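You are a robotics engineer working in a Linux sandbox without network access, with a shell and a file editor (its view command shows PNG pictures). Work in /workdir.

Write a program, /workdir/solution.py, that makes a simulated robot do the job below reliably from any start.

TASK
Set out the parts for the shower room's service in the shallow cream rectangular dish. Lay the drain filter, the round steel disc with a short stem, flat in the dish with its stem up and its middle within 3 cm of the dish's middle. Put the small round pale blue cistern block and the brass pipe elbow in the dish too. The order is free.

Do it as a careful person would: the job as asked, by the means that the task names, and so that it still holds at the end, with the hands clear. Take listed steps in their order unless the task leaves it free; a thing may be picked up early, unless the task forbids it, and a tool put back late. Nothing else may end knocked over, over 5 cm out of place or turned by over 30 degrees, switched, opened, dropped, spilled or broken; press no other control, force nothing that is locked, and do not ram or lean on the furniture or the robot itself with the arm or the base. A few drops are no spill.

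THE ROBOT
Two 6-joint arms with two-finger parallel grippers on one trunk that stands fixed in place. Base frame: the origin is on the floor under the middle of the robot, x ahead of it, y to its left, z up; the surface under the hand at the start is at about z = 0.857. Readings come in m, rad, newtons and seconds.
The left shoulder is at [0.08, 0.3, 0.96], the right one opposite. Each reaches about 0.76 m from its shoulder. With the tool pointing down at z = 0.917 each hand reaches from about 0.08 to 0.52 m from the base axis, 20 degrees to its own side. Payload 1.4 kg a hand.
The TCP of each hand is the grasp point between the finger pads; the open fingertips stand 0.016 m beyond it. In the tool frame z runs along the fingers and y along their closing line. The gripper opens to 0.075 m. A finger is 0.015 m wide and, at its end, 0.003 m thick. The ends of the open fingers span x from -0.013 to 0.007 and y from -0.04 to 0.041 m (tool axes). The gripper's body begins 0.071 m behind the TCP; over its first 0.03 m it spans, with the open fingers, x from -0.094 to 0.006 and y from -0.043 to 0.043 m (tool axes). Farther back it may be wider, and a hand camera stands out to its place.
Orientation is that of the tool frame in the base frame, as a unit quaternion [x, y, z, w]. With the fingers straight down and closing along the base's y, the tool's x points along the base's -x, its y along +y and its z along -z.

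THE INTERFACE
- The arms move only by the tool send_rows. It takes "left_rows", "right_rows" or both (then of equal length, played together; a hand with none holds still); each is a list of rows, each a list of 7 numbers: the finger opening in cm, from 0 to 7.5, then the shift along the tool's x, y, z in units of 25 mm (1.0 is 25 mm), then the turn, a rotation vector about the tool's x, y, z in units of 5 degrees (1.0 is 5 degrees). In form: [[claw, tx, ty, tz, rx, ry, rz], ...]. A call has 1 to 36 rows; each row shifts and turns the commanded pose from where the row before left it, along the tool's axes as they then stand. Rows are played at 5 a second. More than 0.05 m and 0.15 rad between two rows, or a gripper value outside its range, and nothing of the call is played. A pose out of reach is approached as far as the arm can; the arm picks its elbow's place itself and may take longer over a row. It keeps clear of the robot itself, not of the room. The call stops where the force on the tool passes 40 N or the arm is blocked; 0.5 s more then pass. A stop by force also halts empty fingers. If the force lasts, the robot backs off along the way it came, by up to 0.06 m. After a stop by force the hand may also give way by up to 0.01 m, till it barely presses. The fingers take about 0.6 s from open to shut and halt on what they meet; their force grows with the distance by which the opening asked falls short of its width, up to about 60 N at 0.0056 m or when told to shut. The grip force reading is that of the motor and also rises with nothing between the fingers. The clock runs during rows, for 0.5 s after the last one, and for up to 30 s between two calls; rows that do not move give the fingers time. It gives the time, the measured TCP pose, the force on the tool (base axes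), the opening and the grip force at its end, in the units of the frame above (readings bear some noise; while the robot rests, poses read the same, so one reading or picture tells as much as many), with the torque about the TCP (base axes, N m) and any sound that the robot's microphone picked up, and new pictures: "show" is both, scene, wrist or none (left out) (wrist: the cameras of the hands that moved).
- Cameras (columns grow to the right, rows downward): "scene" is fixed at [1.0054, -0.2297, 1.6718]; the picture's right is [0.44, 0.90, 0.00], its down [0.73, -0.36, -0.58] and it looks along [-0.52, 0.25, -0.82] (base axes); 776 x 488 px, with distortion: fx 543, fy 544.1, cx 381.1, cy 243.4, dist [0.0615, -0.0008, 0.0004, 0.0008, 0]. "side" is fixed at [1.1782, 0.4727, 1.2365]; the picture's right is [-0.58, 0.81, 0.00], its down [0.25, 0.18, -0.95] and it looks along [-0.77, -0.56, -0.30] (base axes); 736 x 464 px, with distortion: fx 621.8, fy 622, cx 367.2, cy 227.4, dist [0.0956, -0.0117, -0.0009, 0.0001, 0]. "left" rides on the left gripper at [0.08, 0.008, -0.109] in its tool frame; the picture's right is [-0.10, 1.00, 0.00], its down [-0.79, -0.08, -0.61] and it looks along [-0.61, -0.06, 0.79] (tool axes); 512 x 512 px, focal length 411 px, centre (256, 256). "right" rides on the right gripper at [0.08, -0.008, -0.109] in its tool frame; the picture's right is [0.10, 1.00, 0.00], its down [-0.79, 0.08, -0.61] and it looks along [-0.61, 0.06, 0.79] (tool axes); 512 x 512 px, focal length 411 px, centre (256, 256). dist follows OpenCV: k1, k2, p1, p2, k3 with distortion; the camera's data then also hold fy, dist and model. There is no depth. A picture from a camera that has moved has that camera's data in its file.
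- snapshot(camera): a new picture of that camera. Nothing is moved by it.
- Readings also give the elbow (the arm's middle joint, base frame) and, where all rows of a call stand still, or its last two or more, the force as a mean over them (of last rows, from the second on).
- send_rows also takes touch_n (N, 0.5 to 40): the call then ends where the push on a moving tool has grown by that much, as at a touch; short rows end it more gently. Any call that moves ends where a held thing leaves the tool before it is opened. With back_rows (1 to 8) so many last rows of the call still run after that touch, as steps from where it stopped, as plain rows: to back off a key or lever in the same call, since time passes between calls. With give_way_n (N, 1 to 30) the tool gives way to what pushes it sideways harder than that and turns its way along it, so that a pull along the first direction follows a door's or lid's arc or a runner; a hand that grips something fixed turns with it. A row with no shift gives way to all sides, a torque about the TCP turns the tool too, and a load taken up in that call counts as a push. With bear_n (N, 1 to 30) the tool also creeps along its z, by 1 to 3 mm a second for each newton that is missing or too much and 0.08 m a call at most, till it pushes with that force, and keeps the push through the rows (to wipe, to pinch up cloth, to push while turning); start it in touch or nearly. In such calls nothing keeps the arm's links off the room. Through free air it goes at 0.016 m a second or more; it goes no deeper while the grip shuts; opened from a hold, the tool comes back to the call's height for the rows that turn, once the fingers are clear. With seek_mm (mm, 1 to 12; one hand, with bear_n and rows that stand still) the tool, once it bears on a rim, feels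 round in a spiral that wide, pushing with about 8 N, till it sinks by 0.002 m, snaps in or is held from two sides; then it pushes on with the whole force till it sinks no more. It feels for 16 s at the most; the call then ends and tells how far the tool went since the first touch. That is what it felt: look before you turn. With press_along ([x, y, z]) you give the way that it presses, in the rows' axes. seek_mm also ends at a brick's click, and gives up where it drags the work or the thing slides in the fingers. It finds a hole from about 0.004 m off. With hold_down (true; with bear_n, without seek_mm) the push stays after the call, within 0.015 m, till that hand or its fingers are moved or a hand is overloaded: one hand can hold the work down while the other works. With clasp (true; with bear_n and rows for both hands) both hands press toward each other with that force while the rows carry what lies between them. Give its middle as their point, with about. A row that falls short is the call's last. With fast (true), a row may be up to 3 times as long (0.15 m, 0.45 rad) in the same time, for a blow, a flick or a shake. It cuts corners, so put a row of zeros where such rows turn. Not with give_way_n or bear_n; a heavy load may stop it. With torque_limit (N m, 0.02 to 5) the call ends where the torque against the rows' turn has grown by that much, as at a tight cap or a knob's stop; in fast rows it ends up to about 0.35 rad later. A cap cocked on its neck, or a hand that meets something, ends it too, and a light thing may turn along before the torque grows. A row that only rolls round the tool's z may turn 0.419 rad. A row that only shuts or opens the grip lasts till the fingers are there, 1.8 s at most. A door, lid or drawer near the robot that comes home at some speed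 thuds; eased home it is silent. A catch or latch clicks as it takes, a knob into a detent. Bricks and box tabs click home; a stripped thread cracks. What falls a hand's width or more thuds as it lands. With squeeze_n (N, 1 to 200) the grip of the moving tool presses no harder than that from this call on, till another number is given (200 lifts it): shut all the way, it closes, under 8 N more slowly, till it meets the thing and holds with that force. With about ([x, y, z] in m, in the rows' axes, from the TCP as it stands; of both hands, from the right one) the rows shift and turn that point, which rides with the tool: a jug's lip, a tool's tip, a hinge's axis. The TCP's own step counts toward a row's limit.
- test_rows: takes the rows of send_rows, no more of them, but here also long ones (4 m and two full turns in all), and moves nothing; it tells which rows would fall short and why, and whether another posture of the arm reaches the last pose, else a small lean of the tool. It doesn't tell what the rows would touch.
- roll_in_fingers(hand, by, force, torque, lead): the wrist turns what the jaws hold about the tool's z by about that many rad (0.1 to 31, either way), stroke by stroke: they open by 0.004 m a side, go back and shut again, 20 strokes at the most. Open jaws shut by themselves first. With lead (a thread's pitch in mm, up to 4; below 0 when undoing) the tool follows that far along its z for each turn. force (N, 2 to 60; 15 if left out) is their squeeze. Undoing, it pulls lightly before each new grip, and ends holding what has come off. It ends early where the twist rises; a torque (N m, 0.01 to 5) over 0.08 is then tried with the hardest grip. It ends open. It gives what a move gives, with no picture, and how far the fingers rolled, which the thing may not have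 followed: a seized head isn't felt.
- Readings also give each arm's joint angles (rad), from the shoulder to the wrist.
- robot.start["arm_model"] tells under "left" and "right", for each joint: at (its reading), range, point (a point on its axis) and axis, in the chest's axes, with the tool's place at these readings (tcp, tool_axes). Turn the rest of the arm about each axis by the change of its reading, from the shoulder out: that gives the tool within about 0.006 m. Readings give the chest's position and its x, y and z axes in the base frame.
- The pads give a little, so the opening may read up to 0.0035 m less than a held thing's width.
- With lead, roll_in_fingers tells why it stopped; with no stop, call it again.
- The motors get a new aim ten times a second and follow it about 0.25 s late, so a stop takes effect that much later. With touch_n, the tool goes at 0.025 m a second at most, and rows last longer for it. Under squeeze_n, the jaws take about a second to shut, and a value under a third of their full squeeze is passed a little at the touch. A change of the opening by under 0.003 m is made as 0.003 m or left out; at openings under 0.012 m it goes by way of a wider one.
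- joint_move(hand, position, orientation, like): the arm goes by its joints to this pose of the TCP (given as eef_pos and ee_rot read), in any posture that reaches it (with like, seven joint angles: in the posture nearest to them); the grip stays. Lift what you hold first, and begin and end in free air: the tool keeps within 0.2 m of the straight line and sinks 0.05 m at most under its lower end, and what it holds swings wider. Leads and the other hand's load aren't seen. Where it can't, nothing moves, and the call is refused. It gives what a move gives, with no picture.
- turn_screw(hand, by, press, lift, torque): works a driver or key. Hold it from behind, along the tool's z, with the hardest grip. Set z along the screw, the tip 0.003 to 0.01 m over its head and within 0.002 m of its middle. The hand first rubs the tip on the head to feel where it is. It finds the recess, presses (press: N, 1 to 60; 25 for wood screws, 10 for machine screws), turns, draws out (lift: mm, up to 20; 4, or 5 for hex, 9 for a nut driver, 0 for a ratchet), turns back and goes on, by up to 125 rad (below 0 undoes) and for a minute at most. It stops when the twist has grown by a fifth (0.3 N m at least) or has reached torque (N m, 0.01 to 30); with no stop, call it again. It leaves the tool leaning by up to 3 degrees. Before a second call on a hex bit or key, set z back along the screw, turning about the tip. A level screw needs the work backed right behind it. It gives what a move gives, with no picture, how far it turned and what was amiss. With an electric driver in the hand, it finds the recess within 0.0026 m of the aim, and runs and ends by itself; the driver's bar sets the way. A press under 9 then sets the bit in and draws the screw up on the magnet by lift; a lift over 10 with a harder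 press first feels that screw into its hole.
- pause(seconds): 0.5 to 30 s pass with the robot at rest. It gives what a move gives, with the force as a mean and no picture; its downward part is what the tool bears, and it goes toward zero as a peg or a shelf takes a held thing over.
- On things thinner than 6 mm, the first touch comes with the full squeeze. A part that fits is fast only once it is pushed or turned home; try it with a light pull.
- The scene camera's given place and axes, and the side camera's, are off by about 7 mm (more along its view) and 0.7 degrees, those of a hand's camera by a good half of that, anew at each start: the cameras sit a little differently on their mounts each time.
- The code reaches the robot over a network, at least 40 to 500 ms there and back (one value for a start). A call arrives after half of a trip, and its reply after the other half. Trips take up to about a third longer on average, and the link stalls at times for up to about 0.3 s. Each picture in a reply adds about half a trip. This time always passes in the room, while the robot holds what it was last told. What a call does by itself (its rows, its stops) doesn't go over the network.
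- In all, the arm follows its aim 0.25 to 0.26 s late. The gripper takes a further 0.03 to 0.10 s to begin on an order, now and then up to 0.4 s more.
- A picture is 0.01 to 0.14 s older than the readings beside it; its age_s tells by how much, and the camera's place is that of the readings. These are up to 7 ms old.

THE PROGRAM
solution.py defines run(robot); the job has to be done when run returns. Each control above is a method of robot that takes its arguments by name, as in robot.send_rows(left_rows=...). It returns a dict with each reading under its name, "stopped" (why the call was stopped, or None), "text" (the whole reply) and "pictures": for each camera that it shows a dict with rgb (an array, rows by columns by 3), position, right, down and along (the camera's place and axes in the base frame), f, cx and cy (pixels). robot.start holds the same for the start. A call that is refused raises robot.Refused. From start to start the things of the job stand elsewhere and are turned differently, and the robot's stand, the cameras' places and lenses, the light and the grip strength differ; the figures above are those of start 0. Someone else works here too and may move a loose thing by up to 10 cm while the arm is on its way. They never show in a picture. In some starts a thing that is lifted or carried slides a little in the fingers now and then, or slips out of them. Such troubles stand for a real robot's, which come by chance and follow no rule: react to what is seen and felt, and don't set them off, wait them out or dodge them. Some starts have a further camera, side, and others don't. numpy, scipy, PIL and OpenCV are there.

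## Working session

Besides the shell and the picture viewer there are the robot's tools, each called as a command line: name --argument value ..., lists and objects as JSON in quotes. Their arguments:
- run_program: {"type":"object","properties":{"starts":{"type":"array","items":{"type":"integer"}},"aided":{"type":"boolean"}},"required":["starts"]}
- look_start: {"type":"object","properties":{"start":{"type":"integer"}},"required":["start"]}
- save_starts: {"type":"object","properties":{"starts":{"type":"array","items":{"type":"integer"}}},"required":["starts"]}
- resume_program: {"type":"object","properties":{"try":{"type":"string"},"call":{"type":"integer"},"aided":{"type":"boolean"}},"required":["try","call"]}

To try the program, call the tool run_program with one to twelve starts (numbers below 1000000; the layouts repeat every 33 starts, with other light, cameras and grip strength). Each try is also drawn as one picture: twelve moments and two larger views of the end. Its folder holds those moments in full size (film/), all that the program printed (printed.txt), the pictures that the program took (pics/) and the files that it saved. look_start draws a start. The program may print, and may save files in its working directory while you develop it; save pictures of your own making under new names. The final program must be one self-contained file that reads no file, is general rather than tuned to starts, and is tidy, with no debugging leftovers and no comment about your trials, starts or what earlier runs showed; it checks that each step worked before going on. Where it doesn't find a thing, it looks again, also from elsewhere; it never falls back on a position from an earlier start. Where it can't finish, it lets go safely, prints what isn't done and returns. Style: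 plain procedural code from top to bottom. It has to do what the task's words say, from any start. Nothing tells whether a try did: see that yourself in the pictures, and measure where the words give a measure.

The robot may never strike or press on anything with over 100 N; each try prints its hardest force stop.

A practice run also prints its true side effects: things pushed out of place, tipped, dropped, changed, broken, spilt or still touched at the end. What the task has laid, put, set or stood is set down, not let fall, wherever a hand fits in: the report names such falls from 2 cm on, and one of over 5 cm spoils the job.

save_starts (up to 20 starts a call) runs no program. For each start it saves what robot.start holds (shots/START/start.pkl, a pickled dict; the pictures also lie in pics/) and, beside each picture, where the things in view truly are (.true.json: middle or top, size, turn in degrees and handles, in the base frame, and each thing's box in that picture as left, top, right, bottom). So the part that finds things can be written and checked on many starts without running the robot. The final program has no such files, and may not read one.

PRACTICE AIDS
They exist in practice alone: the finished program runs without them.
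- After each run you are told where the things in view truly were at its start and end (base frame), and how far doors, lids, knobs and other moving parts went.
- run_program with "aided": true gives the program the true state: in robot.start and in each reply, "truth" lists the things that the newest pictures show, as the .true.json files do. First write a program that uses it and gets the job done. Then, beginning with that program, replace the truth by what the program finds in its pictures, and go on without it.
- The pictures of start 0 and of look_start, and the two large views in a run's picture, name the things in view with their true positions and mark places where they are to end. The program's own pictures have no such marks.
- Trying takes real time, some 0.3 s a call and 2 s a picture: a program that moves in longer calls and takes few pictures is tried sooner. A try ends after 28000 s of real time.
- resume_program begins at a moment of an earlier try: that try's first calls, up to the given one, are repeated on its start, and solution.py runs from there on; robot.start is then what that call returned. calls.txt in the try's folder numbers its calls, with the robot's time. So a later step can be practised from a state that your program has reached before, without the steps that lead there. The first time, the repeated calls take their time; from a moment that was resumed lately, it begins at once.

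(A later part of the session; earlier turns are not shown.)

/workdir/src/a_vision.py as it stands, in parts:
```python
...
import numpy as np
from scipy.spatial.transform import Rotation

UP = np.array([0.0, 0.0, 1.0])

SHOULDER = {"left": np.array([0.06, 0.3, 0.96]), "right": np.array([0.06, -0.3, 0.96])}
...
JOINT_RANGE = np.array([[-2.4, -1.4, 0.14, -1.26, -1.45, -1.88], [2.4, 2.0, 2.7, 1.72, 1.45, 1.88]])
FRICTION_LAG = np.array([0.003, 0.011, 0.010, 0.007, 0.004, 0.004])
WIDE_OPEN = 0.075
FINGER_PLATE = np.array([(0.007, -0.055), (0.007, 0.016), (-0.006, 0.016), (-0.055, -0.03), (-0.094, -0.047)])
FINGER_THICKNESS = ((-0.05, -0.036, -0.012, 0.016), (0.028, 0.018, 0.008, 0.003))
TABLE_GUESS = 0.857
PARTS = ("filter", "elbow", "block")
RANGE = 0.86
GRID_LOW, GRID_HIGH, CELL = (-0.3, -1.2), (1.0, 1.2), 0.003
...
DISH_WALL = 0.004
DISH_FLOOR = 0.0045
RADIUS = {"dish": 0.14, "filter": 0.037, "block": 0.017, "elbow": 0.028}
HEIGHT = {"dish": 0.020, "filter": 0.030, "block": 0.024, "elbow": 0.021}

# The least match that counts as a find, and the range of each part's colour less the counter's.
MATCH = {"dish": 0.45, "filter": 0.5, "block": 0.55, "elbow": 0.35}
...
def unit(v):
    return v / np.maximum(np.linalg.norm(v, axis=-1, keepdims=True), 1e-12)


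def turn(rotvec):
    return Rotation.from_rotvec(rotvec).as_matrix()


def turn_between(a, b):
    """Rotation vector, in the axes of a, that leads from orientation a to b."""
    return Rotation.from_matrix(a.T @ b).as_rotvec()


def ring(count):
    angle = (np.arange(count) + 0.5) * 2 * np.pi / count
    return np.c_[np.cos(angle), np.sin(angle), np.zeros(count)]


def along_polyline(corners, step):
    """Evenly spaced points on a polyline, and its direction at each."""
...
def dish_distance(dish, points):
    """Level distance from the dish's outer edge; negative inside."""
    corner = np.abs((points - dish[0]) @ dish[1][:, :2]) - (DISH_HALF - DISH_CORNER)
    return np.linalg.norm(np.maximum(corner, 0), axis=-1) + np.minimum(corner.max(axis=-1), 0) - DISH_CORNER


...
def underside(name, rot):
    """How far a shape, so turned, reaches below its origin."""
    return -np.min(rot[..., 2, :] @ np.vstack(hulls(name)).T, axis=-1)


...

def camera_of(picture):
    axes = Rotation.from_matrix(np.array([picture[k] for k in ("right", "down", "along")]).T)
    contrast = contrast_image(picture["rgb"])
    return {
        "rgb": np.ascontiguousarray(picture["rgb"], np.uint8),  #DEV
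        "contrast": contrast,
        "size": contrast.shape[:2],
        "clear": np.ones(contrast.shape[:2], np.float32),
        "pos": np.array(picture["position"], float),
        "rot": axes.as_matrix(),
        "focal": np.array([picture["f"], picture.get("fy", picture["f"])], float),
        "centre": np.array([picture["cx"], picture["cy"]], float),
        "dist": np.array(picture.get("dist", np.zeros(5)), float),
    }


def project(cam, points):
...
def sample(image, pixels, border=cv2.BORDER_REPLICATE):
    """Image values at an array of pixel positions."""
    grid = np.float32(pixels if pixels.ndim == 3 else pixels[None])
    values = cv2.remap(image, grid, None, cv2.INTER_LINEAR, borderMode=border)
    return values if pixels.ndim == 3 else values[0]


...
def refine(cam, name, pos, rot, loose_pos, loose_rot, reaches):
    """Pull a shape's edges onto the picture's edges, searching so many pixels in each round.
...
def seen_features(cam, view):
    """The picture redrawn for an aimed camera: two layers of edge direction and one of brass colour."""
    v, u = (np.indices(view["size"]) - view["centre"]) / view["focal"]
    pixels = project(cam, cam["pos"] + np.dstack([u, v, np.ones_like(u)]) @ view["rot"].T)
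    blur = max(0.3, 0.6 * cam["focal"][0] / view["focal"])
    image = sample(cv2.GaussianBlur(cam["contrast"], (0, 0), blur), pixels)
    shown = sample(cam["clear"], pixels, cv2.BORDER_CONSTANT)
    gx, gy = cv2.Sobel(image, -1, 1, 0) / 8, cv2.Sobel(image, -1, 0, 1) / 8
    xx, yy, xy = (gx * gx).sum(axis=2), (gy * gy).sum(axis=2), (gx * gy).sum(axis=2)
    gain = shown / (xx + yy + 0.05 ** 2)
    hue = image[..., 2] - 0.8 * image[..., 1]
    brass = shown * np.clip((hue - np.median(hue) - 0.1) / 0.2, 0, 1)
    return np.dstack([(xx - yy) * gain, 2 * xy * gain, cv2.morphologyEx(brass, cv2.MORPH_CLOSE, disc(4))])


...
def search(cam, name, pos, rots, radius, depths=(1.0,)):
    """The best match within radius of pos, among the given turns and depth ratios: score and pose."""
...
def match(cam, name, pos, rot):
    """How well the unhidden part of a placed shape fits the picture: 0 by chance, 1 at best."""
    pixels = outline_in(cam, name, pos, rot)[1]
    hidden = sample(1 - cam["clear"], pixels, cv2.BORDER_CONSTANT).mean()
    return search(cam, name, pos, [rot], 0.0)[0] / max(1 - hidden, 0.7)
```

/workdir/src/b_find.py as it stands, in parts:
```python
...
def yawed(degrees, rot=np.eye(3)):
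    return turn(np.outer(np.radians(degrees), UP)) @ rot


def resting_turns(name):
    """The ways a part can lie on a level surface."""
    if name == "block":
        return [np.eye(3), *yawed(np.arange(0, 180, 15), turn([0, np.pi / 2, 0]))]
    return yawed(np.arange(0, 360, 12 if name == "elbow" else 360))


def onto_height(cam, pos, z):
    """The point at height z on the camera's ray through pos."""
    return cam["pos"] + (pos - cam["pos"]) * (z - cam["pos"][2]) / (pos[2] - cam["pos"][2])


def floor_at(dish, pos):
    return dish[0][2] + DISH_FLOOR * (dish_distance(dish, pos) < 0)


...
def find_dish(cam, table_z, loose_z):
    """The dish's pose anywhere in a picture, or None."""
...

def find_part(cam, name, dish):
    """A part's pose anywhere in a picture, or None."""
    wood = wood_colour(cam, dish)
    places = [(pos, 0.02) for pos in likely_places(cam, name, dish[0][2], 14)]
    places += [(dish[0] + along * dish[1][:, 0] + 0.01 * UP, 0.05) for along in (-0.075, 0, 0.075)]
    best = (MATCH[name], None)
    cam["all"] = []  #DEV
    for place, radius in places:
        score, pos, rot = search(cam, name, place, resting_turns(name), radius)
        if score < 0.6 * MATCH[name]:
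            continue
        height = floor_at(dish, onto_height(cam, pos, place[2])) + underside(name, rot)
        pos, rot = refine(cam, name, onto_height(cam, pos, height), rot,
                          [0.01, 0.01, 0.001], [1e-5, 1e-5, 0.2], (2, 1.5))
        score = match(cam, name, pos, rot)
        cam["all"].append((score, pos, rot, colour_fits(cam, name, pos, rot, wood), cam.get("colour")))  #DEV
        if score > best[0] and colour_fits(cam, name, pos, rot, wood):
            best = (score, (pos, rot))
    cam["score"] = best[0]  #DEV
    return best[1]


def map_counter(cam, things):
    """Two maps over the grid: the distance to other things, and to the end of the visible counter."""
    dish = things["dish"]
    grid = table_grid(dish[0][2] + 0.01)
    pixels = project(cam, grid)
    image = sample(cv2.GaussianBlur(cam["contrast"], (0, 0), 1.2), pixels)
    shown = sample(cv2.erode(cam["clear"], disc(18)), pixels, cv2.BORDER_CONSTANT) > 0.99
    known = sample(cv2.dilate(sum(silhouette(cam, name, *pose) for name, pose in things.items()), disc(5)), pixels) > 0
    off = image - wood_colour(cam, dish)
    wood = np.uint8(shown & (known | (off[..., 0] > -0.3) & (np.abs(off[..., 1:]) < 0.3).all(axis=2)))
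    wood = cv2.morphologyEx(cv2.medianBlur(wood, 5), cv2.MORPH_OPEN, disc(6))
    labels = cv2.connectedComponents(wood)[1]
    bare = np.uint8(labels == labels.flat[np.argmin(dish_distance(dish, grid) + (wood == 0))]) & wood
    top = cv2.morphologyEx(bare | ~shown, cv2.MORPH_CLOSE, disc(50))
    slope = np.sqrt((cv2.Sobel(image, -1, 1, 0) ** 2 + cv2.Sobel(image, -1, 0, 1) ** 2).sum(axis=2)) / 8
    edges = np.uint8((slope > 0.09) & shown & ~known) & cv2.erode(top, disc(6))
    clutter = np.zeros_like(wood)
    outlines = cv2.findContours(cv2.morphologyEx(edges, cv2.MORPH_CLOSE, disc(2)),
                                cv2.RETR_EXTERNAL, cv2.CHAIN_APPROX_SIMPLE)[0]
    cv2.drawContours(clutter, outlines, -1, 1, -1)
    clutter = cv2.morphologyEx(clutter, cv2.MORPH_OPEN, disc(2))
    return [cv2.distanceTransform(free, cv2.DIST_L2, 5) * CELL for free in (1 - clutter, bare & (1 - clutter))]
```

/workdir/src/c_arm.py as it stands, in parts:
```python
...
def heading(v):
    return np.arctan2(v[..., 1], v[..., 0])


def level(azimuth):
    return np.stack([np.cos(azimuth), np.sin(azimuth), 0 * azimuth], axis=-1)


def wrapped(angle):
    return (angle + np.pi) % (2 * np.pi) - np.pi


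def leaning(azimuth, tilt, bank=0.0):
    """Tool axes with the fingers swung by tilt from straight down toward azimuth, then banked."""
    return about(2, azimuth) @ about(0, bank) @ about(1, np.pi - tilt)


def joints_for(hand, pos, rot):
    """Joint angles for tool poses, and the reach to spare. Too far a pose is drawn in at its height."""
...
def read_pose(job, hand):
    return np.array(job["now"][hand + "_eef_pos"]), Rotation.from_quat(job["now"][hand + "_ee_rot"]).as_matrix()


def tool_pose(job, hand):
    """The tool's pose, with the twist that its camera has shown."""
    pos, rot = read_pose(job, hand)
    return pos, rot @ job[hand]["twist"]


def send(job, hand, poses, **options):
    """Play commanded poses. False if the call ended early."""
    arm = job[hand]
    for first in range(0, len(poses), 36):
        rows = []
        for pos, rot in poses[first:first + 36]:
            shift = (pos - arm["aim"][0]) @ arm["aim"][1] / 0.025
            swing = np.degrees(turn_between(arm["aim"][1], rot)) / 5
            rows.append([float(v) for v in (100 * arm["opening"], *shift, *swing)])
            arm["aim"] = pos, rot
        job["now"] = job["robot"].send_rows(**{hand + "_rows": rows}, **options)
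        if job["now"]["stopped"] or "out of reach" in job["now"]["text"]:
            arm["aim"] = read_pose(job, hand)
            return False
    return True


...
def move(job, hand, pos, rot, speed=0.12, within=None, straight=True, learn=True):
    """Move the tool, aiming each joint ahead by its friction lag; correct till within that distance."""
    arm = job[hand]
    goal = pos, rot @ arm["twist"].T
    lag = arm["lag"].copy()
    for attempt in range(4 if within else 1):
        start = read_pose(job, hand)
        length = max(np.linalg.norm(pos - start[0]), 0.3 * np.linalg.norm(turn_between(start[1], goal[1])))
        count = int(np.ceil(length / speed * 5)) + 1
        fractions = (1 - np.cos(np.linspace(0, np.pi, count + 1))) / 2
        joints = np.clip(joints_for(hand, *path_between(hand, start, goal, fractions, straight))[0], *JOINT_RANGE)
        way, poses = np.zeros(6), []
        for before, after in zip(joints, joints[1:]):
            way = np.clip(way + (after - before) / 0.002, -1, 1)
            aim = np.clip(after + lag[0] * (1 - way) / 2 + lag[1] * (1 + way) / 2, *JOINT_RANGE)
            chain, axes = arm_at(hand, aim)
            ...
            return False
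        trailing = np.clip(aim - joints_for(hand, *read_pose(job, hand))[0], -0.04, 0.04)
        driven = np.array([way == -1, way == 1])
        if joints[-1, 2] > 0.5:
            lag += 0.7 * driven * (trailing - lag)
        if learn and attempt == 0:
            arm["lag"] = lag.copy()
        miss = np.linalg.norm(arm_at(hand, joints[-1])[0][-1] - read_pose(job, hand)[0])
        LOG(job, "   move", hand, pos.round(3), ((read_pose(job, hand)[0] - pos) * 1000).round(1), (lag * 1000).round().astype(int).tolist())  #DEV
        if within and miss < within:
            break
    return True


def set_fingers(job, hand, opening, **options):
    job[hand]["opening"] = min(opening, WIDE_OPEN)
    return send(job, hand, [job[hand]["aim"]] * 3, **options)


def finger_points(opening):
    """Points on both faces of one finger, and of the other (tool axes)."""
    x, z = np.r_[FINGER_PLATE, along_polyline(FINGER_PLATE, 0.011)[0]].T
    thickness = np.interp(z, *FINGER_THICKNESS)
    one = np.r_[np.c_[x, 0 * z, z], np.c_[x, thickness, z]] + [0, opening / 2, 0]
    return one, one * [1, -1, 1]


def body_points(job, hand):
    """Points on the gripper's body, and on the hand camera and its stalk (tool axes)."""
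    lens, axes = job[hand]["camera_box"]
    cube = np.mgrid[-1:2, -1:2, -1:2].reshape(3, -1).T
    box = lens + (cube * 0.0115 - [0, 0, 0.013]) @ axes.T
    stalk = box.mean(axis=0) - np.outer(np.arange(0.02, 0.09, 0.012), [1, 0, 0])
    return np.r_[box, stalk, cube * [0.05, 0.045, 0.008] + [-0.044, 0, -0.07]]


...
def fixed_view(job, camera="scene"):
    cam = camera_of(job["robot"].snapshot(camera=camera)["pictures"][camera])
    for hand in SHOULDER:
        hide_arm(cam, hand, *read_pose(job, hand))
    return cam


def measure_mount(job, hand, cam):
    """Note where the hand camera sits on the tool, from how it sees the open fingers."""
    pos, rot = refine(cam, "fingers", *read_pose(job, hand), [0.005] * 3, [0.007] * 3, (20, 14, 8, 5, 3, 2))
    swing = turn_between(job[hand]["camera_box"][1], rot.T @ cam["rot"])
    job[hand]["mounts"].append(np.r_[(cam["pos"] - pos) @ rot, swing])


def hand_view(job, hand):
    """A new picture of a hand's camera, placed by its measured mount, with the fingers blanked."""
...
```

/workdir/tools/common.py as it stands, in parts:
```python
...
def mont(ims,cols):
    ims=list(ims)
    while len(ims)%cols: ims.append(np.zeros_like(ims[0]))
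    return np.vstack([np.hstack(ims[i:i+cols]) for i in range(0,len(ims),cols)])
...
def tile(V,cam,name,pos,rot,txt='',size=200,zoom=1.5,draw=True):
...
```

View /workdir/view/b.png

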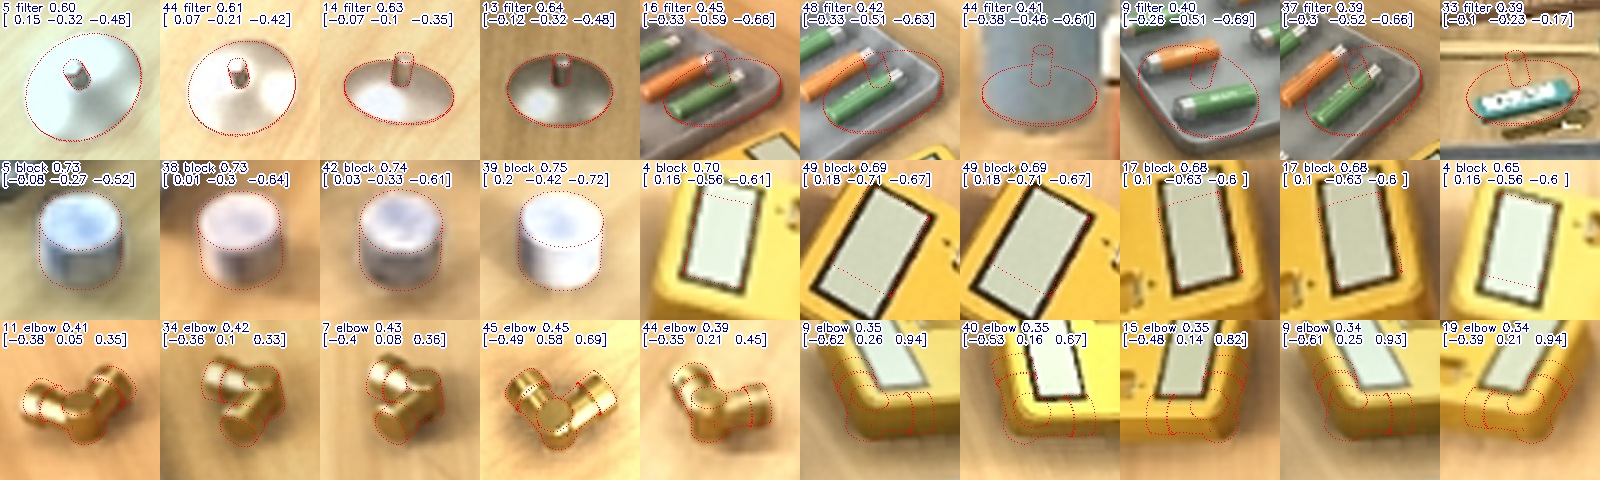

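View /workdir/view/a.png

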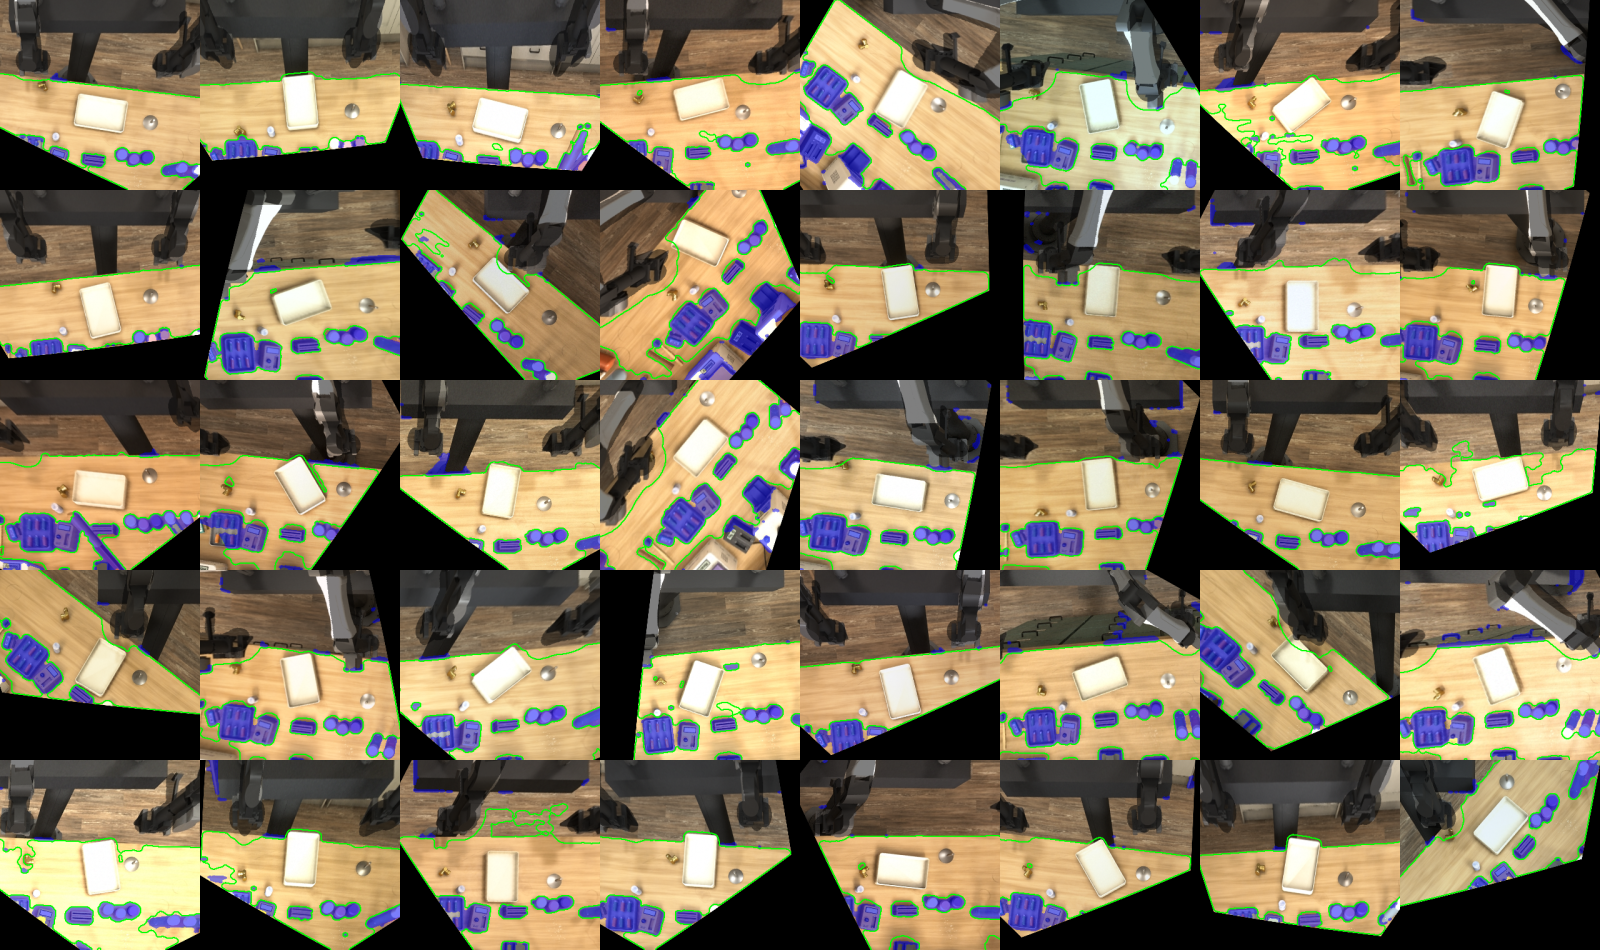

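```bash
cd /workdir; python3 - <<'E'
s=open('src/b_find.py').read()
s=s.replace('''def find_part(cam, name, dish):''','''def yellow_around(cam, pos, wood):
    """The share of a place's surroundings that is yellower than the counter, as on a yellow casing."""
    pixels = project(cam, pos + np.r_[ring(40) * 0.035, ring(40) * 0.048])
    return np.mean(hue_of(sample(cam["contrast"], pixels) - wood) > 0.3)


def find_part(cam, name, dish):''')
s=s.replace('''        score = match(cam, name, pos, rot)
        cam["all"]''','''        score = match(cam, name, pos, rot) - 0.4 * yellow_around(cam, pos, wood)
        cam["all"]''')
s=s.replace('''def map_counter(''','''def find_near(cam, name, pos, rots, radius, loose_tilt=0.01):
    """A thing's exact pose in a hand camera's picture, within about radius of pos, or None."""
    _, pos, rot = search(cam, name, pos, rots, radius, (0.86, 0.93, 1, 1.07, 1.14))
    _, pos, rot = search(cam, name, pos, yawed([-4, -2, 0, 2, 4], rot), 0.012, (0.95, 0.975, 1, 1.025, 1.05))
    span = 0.002 * cam["focal"][0] / np.linalg.norm(pos - cam["pos"]) * (2 if name == "dish" else 1)
    pos, rot = refine(cam, name, pos, rot, [0.008] * 3, [loose_tilt, loose_tilt, 0.1], (span, 0.6 * span, 2, 1.5))
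    score = match(cam, name, pos, rot)
    SHOW(cam, name, pos, rot, score)  #DEV
    return (pos, rot) if score > 0.85 * MATCH[name] else None


def map_counter(''')
open('src/b_find.py','w').write(s)
s=open('src/a_vision.py').read()
s=s.replace('''    hue = image[..., 2] - 0.8 * image[..., 1]\n''','''    hue = hue_of(image)\n''')
s=s.replace('''def camera_of(''','''def hue_of(colour):
    """A measure of yellow against orange that shadows leave alone."""
    return colour[..., 2] - 0.8 * colour[..., 1]


def camera_of(''')
s=s.replace('from scipy.spatial.transform import Rotation\n','from scipy.spatial.transform import Rotation\nfrom dev import *  #DEV\n')
s=s.replace('''# The least match''','''CLUTTER_HEIGHT = 0.03

# Ways to grip the elbow: the closing line's angle (degrees), its middle (x, y), the width there, and a cost.
ELBOW_GRIPS = [
    (0, 0.001, -0.007, 0.040, 0.0), (90, -0.007, 0.001, 0.040, 0.0),
    (15, 0.002, -0.0055, 0.042, 0.3), (75, -0.0055, 0.002, 0.042, 0.3),
    (-12, 0.001, -0.008, 0.044, 0.4), (102, -0.008, 0.001, 0.044, 0.4),
    (45, -0.003, -0.003, 0.040, 0.6), (135, 0.001, 0.001, 0.057, 1.0)]

# The least match''').replace('''0.021}

CLUTTER''','''0.021}
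CLUTTER''')
open('src/a_vision.py','w').write(s)

c=open('src/c_arm.py').read()
c=c.replace('''    """The tool's pose, with the twist that its camera has shown."""
    pos, rot = read_pose(job, hand)
    return pos, rot @ job[hand]["twist"]
''','''    """The tool's pose, corrected by the shift and twist that its camera has shown."""
    pos, rot = read_pose(job, hand)
    return pos + job[hand]["shift"], rot @ job[hand]["twist"]


def reach_to_spare(job, hand, pos, rot):
    """How far corrected tool poses are from the end of the arm's reach or of a joint's range."""
    joints, spare = joints_for(hand, pos - job[hand]["shift"], rot @ job[hand]["twist"].T)
    return np.minimum(spare, 0.15 * np.minimum(joints - JOINT_RANGE[0], JOINT_RANGE[1] - joints).min(axis=-1))
''')
c=c.replace('''    goal = pos, rot @ arm["twist"].T
''','''    goal = pos - arm["shift"], rot @ arm["twist"].T
''').replace("np.linalg.norm(pos - start[0])","np.linalg.norm(goal[0] - start[0])").replace("((read_pose(job, hand)[0] - pos) * 1000)","((tool_pose(job, hand)[0] - pos) * 1000)")
c=c.replace('''        if job["now"]["stopped"] or''','''        NOTE(job)  #DEV
        if job["now"]["stopped"] or''')
c=c.replace('''def finger_points(''','''def rise(job, hand, height):
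    """Lift the tool straight up to at least that height over the counter."""
    pos, rot = tool_pose(job, hand)
    if pos[2] < job["table"] + height - 0.01:
        move(job, hand, np.r_[pos[:2], job["table"] + height], rot)


def travel(job, hand, pos, rot):
    """Take the empty hand to a pose in free air, over the things on the counter."""
    rise(job, hand, 0.09)
    job[hand]["opening"] = WIDE_OPEN
    return move(job, hand, pos, rot, 0.14, straight=False) or move(job, hand, pos, rot, 0.08, straight=False)


def park(job, hand, swing=0.0):
    azimuth = job[hand]["home"] + swing
    pos = np.r_[(SHOULDER[hand] + 0.27 * level(azimuth))[:2], job["table"] + 0.17]
    if np.linalg.norm(pos - tool_pose(job, hand)[0]) > 0.05:
        travel(job, hand, pos, leaning(azimuth, 0.3))


def finger_points(''')
c+='''

def view_from_above(job, hand, target, distance):
    """A hand camera's picture of target from that distance, clear of the fingers and as steep as reach allows."""
    azimuth = heading(target - SHOULDER[hand])
    rots = leaning(azimuth, np.radians(np.arange(10, 46, 5)))
    places = target - rots @ (job[hand]["camera_box"][0] + distance * unit(np.array([-0.42, 0, 1])))
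    best = np.argmax(np.minimum(reach_to_spare(job, hand, places, rots), 0.03))
    short = min(joints_for(hand, places[best] - job[hand]["shift"], rots[best])[1] - 0.02, 0)
    pos = places[best] + short * level(azimuth)
    travel(job, hand, np.r_[pos[:2], max(pos[2], job["table"] + 0.085)], rots[best])
    return hand_view(job, hand)
'''
open('src/c_arm.py','w').write(c)
E
cat > src/d_plan.py <<'E'
from c_arm import *  #DEV


# ---------------------------------------------------------------- planning

def combinations(*choices):
    return [grid.ravel() for grid in np.meshgrid(*choices, indexing="ij")]


def shortfall(margin, ample, least):
    """A cost: 0 for an ample margin, 3 at the least one, and steeply more below that."""
    return 3 * (np.maximum(ample - margin, 0) / (ample - least)) ** 2 + 2000 * np.maximum(least - margin, 0)


def on_map(chart, points):
    cells = np.clip(((points[..., :2] - GRID_LOW) / CELL).astype(int), 0, np.array(chart.shape) - 1)
    return chart[cells[..., 0], cells[..., 1]]


def free_room(job, points, name):
    """The distance of points from the dish's rim and from all things but the named part; negative inside."""
    things = job["things"]
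    prisms = [(np.abs(dish_distance(things["dish"], points) + DISH_WALL) - DISH_WALL, HEIGHT["dish"]),
              (np.maximum(on_map(job["clutter"], points), -5 * dish_distance(things["dish"], points)), CLUTTER_HEIGHT)]
    for other in set(things) - {"dish", name}:
        away = np.linalg.norm(points[..., :2] - things[other][0][:2], axis=-1)
        floor = floor_at(things["dish"], things[other][0]) - job["table"]
        tiers = ((0.037, 0.004), (0.022, 0.01), (0.007, 0.03)) if other == "filter" else ((RADIUS[other], HEIGHT[other]),)
        prisms += [(away - radius, floor + height) for radius, height in tiers]
    gaps = np.array([(beside, points[..., 2] - job["table"] - top) for beside, top in prisms])
    return np.min(np.linalg.norm(np.maximum(gaps, 0), axis=1) + np.minimum(gaps.max(axis=1), 0), axis=0)


def pose_cost(job, hand, name, pos, rot, opening, sunk=0.0):
    """The cost of tool poses for their reach and for their nearness to things. sunk is a known height error."""
    def placed(points):
        return pos[:, None] + points @ rot.transpose(0, 2, 1) + sunk * UP

    body = placed(body_points(job, hand))
    fingers = placed(finger_points(opening))
    return (shortfall(reach_to_spare(job, hand, pos, rot), 0.02, 0.002)
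            + shortfall(body[..., 2].min(axis=1) - job["table"], 0.018, 0.005)
            + shortfall(free_room(job, body, name).min(axis=1), 0.02, 0.005)
            + shortfall(free_room(job, fingers, name).min(axis=1), 0.014, 0.0))


def grips_on(hand, name, pos, rot):
    """Ways to grip a part: rows of the hand's azimuth, the grip's middle (x, y), its width and a cost."""
    outward = heading(pos - SHOULDER[hand])
    if name == "elbow":
        grips = [(heading(rot @ level(np.radians(angle + 90))), *(pos + rot @ [x, y, 0])[:2], width, cost)
                 for angle, x, y, width, cost in ELBOW_GRIPS]
    elif name == "block" and abs(rot[2, 2]) < 0.7:
        grips = [(heading(rot[:, 2]) + angle + skew, *pos[:2], 0.036, abs(skew))
                 for angle in (0, np.pi / 2) for skew in (-0.3, 0, 0.3)]
    else:
        middle, width = (pos + 0.022 * rot[:, 2], 0.012) if name == "filter" else (pos, 0.034)
        grips = [(outward + angle, *middle[:2], width, 0) for angle in np.radians(np.arange(-64, 65, 8))]
    grips = np.array(grips)
    grips[:, 0] = outward + wrapped(2 * (grips[:, 0] - outward)) / 2
    grips[:, 4] += 0.8 * (grips[:, 0] - outward) ** 2
    return grips


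def plan_grasp(job, hand, name):
    """The best grasp of a part by one hand: its cost, the tool's pose and the opening to come in with."""
    pos, rot = job["things"][name]
    grips = grips_on(hand, name, pos, rot)
    index, tilt, higher, shallower, slack = combinations(
        np.arange(len(grips)), np.radians([10, 20, 28, 34, 40, 44, 47, 50, 52, 54, 56, 58]),
        [0, 0.003, 0.006] if name == "block" else [0], [0, 0.003, 0.006], [0.034, 0.016])
    azimuth, x, y, width, cost = grips[index].T
    floor = pos[2] - underside(name, rot)
    tip = pos[2] + (0.022 * rot[2, 2] - 0.009 if name == "filter" else -0.006) + higher
    axes = leaning(azimuth, tilt)
    places = np.c_[x, y, tip - axes[:, 2] @ [0.007, 0, 0.016]] - (0.004 + shallower)[:, None] * level(azimuth)
    opening = np.minimum(width + slack, WIDE_OPEN)
    cost = cost + pose_cost(job, hand, name, places, axes, opening, floor_at(job["things"]["dish"], pos) - floor)
    cost += 2 * (tilt - 0.7) ** 2 + (higher / 0.007) ** 2 + (shallower / 0.005) ** 2 + 0.5 * (slack < 0.03)
    best = np.argmin(cost)
    LOG(job, " grasp", hand, name, "cost", cost[best].round(1), "az", np.degrees(wrapped(azimuth[best] - heading(pos - SHOULDER[hand]))).round(), "tilt", np.degrees(tilt[best]).round(), "hi", higher[best], "sh", shallower[best], "open", opening[best].round(3), "grip", index[best], "spare", reach_to_spare(job, hand, places[best], axes[best]).round(3))  #DEV
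    return cost[best], places[best], axes[best], opening[best]


def spots_in_dish(job, name):
    """Places for a part on the dish's floor, and their costs."""
    centre, axes = job["things"]["dish"]
    if name == "filter":
        x, y = combinations(*[np.arange(-0.015, 0.016, 0.005)] * 2)
    else:
        x, y = combinations(np.arange(-0.09, 0.091, 0.006), np.arange(-0.045, 0.046, 0.009))
    spots = centre + np.c_[x, y] @ axes.T[:2] + DISH_FLOOR * UP
    cost = shortfall(free_room(job, spots, name) - RADIUS[name], 0.016, 0.002)
    cost += (name == "filter") * (x * x + y * y) / 0.008 ** 2
    keep = np.argsort(cost)[:90]
    return spots[keep], cost[keep]


def spots_on_counter(job, name, taker):
    """Places on the bare counter, near the way from a part to the dish, where a hand can take it up again."""
    pos, dish = job["things"][name][0], job["things"]["dish"]
    share, beyond = combinations(np.arange(-0.3, 1.6, 0.05), np.arange(0, 0.15, 0.015))
    spots = pos + np.outer(share, dish[0] - pos) + np.outer(beyond, unit(dish[0] * [1, 1, 0]))
    spots[:, 2] = job["table"]
    room = np.min([free_room(job, spots, name), on_map(job["bare"], spots), dish_distance(dish, spots)], axis=0)
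    cost = shortfall(room - RADIUS[name], 0.035, 0.01)
    cost += 40 * np.maximum(np.linalg.norm((spots - SHOULDER[taker])[:, :2], axis=1) - 0.62, 0)
    keep = np.argsort(cost)[:150]
    return spots[keep], cost[keep]


def plan_release(job, hand, name, grasp, width, spots, spot_cost):
    """The best way to set down a part that is gripped at the tool pose grasp: its cost and the tool's pose."""
    pos, rot = job["things"][name]
    held_pos, held_rot = (pos - grasp[0]) @ grasp[1], grasp[1].T @ rot
    index, swing, nod = combinations(np.arange(len(spots)), np.radians([-45, -30, -20, -10, 0, 10, 20, 30, 45]),
                                     np.radians(np.arange(-15, 16, 3)))
    axes = leaning(heading(spots[index] - SHOULDER[hand]) + swing, np.arccos(-grasp[1][2, 2]) + nod)
    places = spots[index] + np.outer(underside(name, axes @ held_rot), UP) - axes @ held_pos
    cost = spot_cost[index] + pose_cost(job, hand, name, places, axes, np.full(len(index), width + 0.012))
    cost += 0.8 * swing ** 2 + (nod / 0.2) ** 2
    best = np.argmin(cost)
    LOG(job, " release", hand, name, "cost", cost[best].round(1), "spot", ((spots[index[best]] - job["things"]["dish"][0]) @ job["things"]["dish"][1]).round(3), "swing", np.degrees(swing[best]).round(), "nod", np.degrees(nod[best]).round(), "spare", reach_to_spare(job, hand, places[best], axes[best]).round(3))  #DEV
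    return cost[best], places[best], axes[best]
E
python3 - <<'E'
c=open('/workdir/src/c_arm.py').read()
a=c.index('def finger_points'); b=c.index('def body_points')
c=c[:a]+'''def finger_points(openings):
    """Points on both faces of both fingers (tool axes), for each opening."""
    x, z = np.r_[FINGER_PLATE, along_polyline(FINGER_PLATE, 0.011)[0]].T
    one = np.r_[np.c_[x, 0 * z, z], np.c_[x, np.interp(z, *FINGER_THICKNESS), z]]
    one = one + np.outer(openings, [0, 0.5, 0])[:, None]
    return np.concatenate([one, one * [1, -1, 1]], axis=1)


'''+c[b:]
open('/workdir/src/c_arm.py','w').write(c)
E
cat > src/e_job.py <<'E'
from d_plan import *  #DEV


# ---------------------------------------------------------------- keeping track of the things

def survey_view(job, attempt):
    """A picture of the counter; later attempts look from other places."""
    cameras = [camera for camera in ("scene", "side") if camera in job["robot"].start["pictures"]]
    if attempt < 4:
        for hand in SHOULDER:
            park(job, hand, (0, 0.6, -0.6, 0)[attempt])
        return fixed_view(job, cameras[-1 if attempt == 3 else 0])
    hand = list(SHOULDER)[attempt % 2]
    azimuth = job[hand]["home"] + (0, 0.55, -0.55)[(attempt - 4) // 2]
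    cam = view_from_above(job, hand, np.r_[(SHOULDER[hand] + 0.56 * level(azimuth))[:2], job["table"]], 0.45)
    park(job, hand)
    return cam


def survey(job, wanted):
    """Find the dish and the parts that aren't known to lie in it. True if it and the wanted part are found."""
    things, found = job["things"], {}
    for attempt in range(10):
        cam = survey_view(job, attempt)
        dish = find_dish(cam, job["table"], 0.0005 if things or found else 0.01)
        if dish and found:
            cam["pos"] += found["dish"][0] - dish[0]
        elif dish:
            found["dish"], job["table"], overview = dish, dish[0][2], cam
        for name in PARTS:
            if found and name not in found and name not in job["done"]:
                pose = find_part(cam, name, found["dish"])
                if pose:
                    found[name] = pose
                    SHOW(cam, name, *pose, cam["score"])  #DEV
        if wanted in found:
            job["things"] = found
            job["clutter"], job["bare"] = map_counter(overview, found)
            return True
    return False


def inspect_dish(job, hand, expected):
    """Look at the dish closely: line the arm up with it and see which expected parts lie properly in it."""
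    things, arm = job["things"], job[hand]
    centre, axes = things["dish"]
    cam = view_from_above(job, hand, centre, 0.35)
    seen = find_near(cam, "dish", centre, yawed([-4, 0, 4], axes), 0.07, 0.05)
    if not seen:
        return False
    pos, rot = tool_pose(job, hand)
    upright = turn(np.cross(seen[1][:, 2], UP))
    cam["pos"], cam["rot"] = centre + upright @ (cam["pos"] - seen[0]), upright @ cam["rot"]
    arm["shift"] = arm["shift"] + centre + upright @ (pos - seen[0]) - pos
    arm["twist"] = arm["twist"] @ rot.T @ upright @ rot
    things["dish"] = centre, upright @ seen[1]
    LOG(job, " dish", hand, "shift", (arm["shift"] * 1000).round(1), "twist", np.degrees(turn_between(np.eye(3), arm["twist"])).round(1))  #DEV
    job["done"] = set()
    for name in expected:
        pose = find_in_dish(cam, name, things["dish"])
        if pose:
            things[name] = pose
            if lies_properly(name, pose, things["dish"]):
                job["done"].add(name)
    return True


def find_in_dish(cam, name, dish):
    """A part's pose in the dish, in a hand camera's picture, or None."""
    x, y = combinations([-0.08, -0.027, 0.027, 0.08], [-0.03, 0.03])
    places = dish[0] + np.c_[x, y] @ dish[1].T[:2] + (DISH_FLOOR + underside(name, np.eye(3))) * UP
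    _, pos, rot = max((search(cam, name, place, resting_turns(name), 0.035) for place in places), key=lambda fit: fit[0])
    pos = onto_height(cam, pos, dish[0][2] + DISH_FLOOR + underside(name, rot))
    return find_near(cam, name, pos, [rot], 0.01, 0.1 if name == "filter" else 0.01)


def lies_properly(name, pose, dish):
    pos, rot = pose
    LOG(None, " lies", name, ((pos - dish[0]) @ dish[1] * 1000).round(1), "above", round(1000 * (pos[2] - underside(name, rot) - floor_at(dish, pos)), 1), "tilt", np.degrees(np.arccos(rot[2, 2])).round(1))  #DEV
    if name == "filter":
        return np.linalg.norm((pos - dish[0])[:2]) < 0.023 and rot[2, 2] > np.cos(0.1)
    return dish_distance(dish, pos) < -0.018


# ---------------------------------------------------------------- handling the parts

def look_at_part(job, hand, name):
    """Find a part again from close above. False if it isn't where it was."""
    pos = job["things"][name][0]
    pose = find_near(view_from_above(job, hand, pos, 0.25), name, pos, resting_turns(name), 0.04)
    if pose:
        job["things"][name] = pose
    return bool(pose)


def follow_part(job, hand, name):
    """Take the part's pose anew from where the hand stands. False if it is gone or has moved."""
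    pos, rot = job["things"][name]
    pose = find_near(hand_view(job, hand), name, pos, yawed([-8, 0, 8], rot), 0.015)
    LOG(job, " follow", name, pose and ((pose[0] - pos) * 1000).round(1))  #DEV
    if not pose or np.linalg.norm(pose[0] - pos) > 0.02:
        return False
    job["things"][name] = pose
    return True


def pick_up(job, hand, name):
    """Grip a part that the hand has just looked at. True if it is held."""
    _, pos, rot, opening = plan_grasp(job, hand, name)
    offset = pos - job["things"][name][0]
    if not (move(job, hand, pos + 0.04 * UP - 0.02 * level(heading(rot[:, 2])), rot, within=0.004)
            and follow_part(job, hand, name)):
        return False
    job[hand]["opening"] = opening
    pos = job["things"][name][0] + offset
    if not (move(job, hand, pos + 0.028 * UP, rot, 0.05, within=0.003)
            and move(job, hand, pos, rot, 0.04, within=0.002, learn=False)):
        return False
    follow_part(job, hand, name)  #DEV
    if np.linalg.norm(tool_pose(job, hand)[0] - pos) > 0.008:
        return False
    set_fingers(job, hand, 0.0, squeeze_n=GRIP_FORCE)
    LOG(job, " closed", job["now"][hand + "_opening"], job["now"][hand + "_grip_force"])  #DEV
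    return holding(job, hand)


def holding(job, hand):
    return job["now"][hand + "_opening"] > 0.005 and not job["now"]["stopped"]


def let_go(job, hand):
    """Open the fingers a little and lift them clear."""
    if job[hand]["opening"] == 0:
        set_fingers(job, hand, job["now"][hand + "_opening"] + 0.014)
    rise(job, hand, 0.09)


def set_down(job, hand, pos, rot):
    """Lower a held part to the tool pose given, and on until the surface bears it."""
    if not move(job, hand, pos + 0.003 * UP, rot, 0.04, learn=False):
        return
    for _ in range(6):
        before, (aim, axes) = tool_pose(job, hand)[0], job[hand]["aim"]
        sent = send(job, hand, [(aim - 0.002 * UP, axes), (aim - 0.004 * UP, axes)])
        LOG(job, "   down", ((tool_pose(job, hand)[0] - pos) * 1000).round(1), job["now"][hand + "_contact_force"])  #DEV
        if not sent or before[2] - tool_pose(job, hand)[0][2] < 0.0016:
            break


def carry(job, hand, name, spots, spot_cost):
    """Carry the gripped part, low over the counter, to the best of the spots, and set it down."""
    start, axes = tool_pose(job, hand)
    _, pos, rot = plan_release(job, hand, name, (start, axes), job["now"][hand + "_opening"], spots, spot_cost)
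    if (move(job, hand, start + CARRY_HEIGHT * UP, axes, 0.05, within=0.005) and holding(job, hand)
            and move(job, hand, pos + CARRY_HEIGHT * UP, rot, 0.08, within=0.004) and holding(job, hand)):
        set_down(job, hand, pos, rot)


def choose_hand(job, name):
    """The hand that can best take a part and, if it can, also bring it into the dish."""
    costs = {}
    for hand in SHOULDER:
        cost, pos, rot, opening = plan_grasp(job, hand, name)
        costs[hand] = cost + min(plan_release(job, hand, name, (pos, rot), opening - 0.03, *spots_in_dish(job, name))[0], TOO_COSTLY)
    return min(costs, key=costs.get)


def fetch(job, name):
    """One attempt to bring a part into the dish, or nearer to a hand that can."""
    hand = choose_hand(job, name)
    LOG(job, "fetch", name, hand)  #DEV
    if not (inspect_dish(job, hand, job["done"]) and look_at_part(job, hand, name)):
        return
    cost, pos, rot, opening = plan_grasp(job, hand, name)
    if cost > TOO_COSTLY:
        return
    spots = spots_in_dish(job, name)
    if pick_up(job, hand, name):
        carry(job, hand, name, *spots)
    let_go(job, hand)
    inspect_dish(job, hand, job["done"] | {name})


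def new_job(robot):
    job = {"robot": robot, "now": robot.start, "table": TABLE_GUESS, "things": {}, "done": set()}
    BEGIN(job, globals())  #DEV
    for hand in SHOULDER:
        pos, rot = read_pose(job, hand)
        cam = camera_of(robot.start["pictures"][hand])
        job[hand] = {"aim": (pos, rot), "opening": WIDE_OPEN, "lag": np.array([-FRICTION_LAG, FRICTION_LAG]),
                     "shift": np.zeros(3), "twist": np.eye(3), "home": heading(pos - SHOULDER[hand]),
                     "camera_box": ((cam["pos"] - pos) @ rot, rot.T @ cam["rot"]), "mounts": []}
        measure_mount(job, hand, cam)
    return job


def run(robot):
    job = new_job(robot)
    attempts = dict.fromkeys(PARTS, 0)
    while True:
        waiting = [name for name in PARTS if name not in job["done"] and attempts[name] < MOST_ATTEMPTS]
        if not waiting:
            break
        name = min(waiting, key=lambda part: attempts[part] // 3)
        attempts[name] += 1
        if survey(job, name):
            fetch(job, name)
    for hand in SHOULDER:
        park(job, hand)
    for name in PARTS:
        if name not in job["done"]:
            print("Not done: the", name, "isn't properly in the dish.")
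    END(job)  #DEV
E
cat > tools/dev.py <<'E'
import numpy as np, cv2, pickle, types
import common as _c
_S={'job':None,'tiles':[],'cams':[],'truth':{}}
__all__=['LOG','SHOW','NOTE','BEGIN','END']
def BEGIN(job,g): _S.update(job=job,V=types.SimpleNamespace(**g),tiles=[],cams=[],truth={}); open('log.txt','w').close(); NOTE(job)
def LOG(job,*a):
    job=_S['job']
    if job is None: print(*a); return
    with open('log.txt','a') as f: print(round(job['now']['clock']),*a,file=f)
def NOTE(job):
    r=job['now']
    if r.get('stopped') or 'out of reach' in r.get('text',''): LOG(job,'STOP',r['stopped'],r['text'][:200].replace('\n',' '))
    if r.get('sound') or r.get('sounds'): LOG(job,'SOUND',r.get('sound'),r.get('sounds'))
def SHOW(cam,name,pos,rot,score):
    if _S['job'] is None: _S['last']=(pos,rot,score); return
    V=_S['V']; k=len(_S['tiles'])
    t=_c.tile(V,cam,name,pos,rot,'',size=160,zoom=1.2 if name=='dish' else 1.8)
    if cam['rot'][2,1]>0: t=t[::-1,::-1].copy()
    l=f"{k} t{_S['job']['now']['clock']:.0f} {name} {score:.2f}"
    cv2.putText(t,l,(2,11),0,0.4,(255,255,255),3); cv2.putText(t,l,(2,11),0,0.4,(160,0,0),1)
    _S['tiles'].append(t); LOG(None,'  see',k,name,np.round(pos,3),round(float(score),2))
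    c={q:cam[q] for q in ('pos','rot','focal','centre','dist','size')}; c['png']=cv2.imencode('.png',np.dstack([cam['rgb'],np.uint8(cam['clear']*255)]))[1]
    _S['cams'].append((c,name,pos,rot,score))
    cv2.imwrite('tiles.png',_c.mont(_S['tiles'],10))
def END(job):
    pickle.dump(_S['cams'],open('cams.pkl','wb')); LOG(job,'END',job['done'])
E
cat > tools/build.py <<'E'
import sys,glob,re
final='final' in sys.argv
out=''
for f in sorted(glob.glob('/workdir/src/[a-e]_*.py')):
    for l in open(f):
        if re.match(r'from [a-e]_\w+ import',l): continue
        if l.startswith('from dev import'): l='import sys; sys.path.insert(0,"/workdir/tools"); '+l
        if final and l.rstrip().endswith('#DEV'): continue
        out+=l
for a in sys.argv[1:]:
    if a.endswith('.py'): out+='\n\n'+open(a).read()
open('/workdir/solution.py','w').write(out)
compile(out,'solution.py','exec'); print(len(out.splitlines()),'lines')
E
sed -i 's/^RANGE = 0.86/RANGE = 0.86\nGRIP_FORCE = 30\nCARRY_HEIGHT = 0.04\nTOO_COSTLY = 10\nMOST_ATTEMPTS = 2/' src/a_vision.py
python3 tools/build.py
```

```text
1053 lines
```

run_program --starts '[3]' --aided true

```text
start 3: the program ran to its end; ended at 172 s after 84 calls; force stops 0; side effects: none; picture: runs/006_start3/film.png
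truly, at the start (base frame, m): drain hair trap middle [0.624, 0.243, 0.875], turned -112.0 degrees; cream welcome tray top [0.567, 0.033, 0.865], turned 105.0 degrees; cistern block middle [0.726, -0.206, 0.872], turned 154.0 degrees; cream welcome tray middle [0.567, 0.033, 0.87], turned 105.0 degrees; brass elbow middle [0.564, -0.268, 0.871], turned -34.0 degrees; plain soap round middle [0.762, 0.272, 0.869], turned 94.0 degrees; plain soap round middle [0.781, 0.213, 0.869], turned 94.0 degrees; plain soap round middle [0.771, 0.152, 0.869], turned 94.0 degrees; travel bottle middle [0.803, 0.385, 0.909], turned 94.0 degrees; rechargeable cell middle [0.814, -0.264, 0.871], turned -87.0 degrees; rechargeable cell middle [0.817, -0.296, 0.871], turned -88.0 degrees; spare soaps drawer middle [0.647, 0.032, 0.685], slid to 0.0 (shut 0.0, open 0.304); travel bottle cap middle [0.803, 0.385, 0.953], turned 94.0 degrees; spare cells drawer middle [0.602, 0.612, 0.685], slid to 0.0 (shut 0.0, open 0.304); rechargeable cell middle [0.819, -0.333, 0.871], turned -89.0 degrees; travel bottle middle [0.798, 0.455, 0.909], turned 94.0 degrees
truly, at the end (base frame, m): drain hair trap middle [0.572, 0.035, 0.879], turned -135.0 degrees; cream welcome tray top [0.568, 0.033, 0.865], turned 105.0 degrees; cistern block middle [0.559, -0.044, 0.876], turned 154.0 degrees; cream welcome tray middle [0.568, 0.033, 0.87], turned 105.0 degrees; brass elbow middle [0.531, 0.094, 0.875], turned 68.0 degrees
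truly, parts that move: spare soaps drawer slides from 0 (shut) to 304 (open) mm: 0 at the start, 0 to 0 on the way, 0 at the end; spare cells drawer slides from 0 (shut) to 304 (open) mm: 0 at the start, 0 to 0 on the way, 0 at the end; sewing things drawer slides from 0 (shut) to 304 (open) mm: 0 at the start, 0 to 0 on the way, 0 at the end; cell test key slides from 0 (shut) to 3 (open) mm: -0 at the start, -0 to -0 on the way, -0 at the end; door keys drawer slides from 0 (shut) to 304 (open) mm: 0 at the start, 0 to 0 on the way, 0 at the end
```

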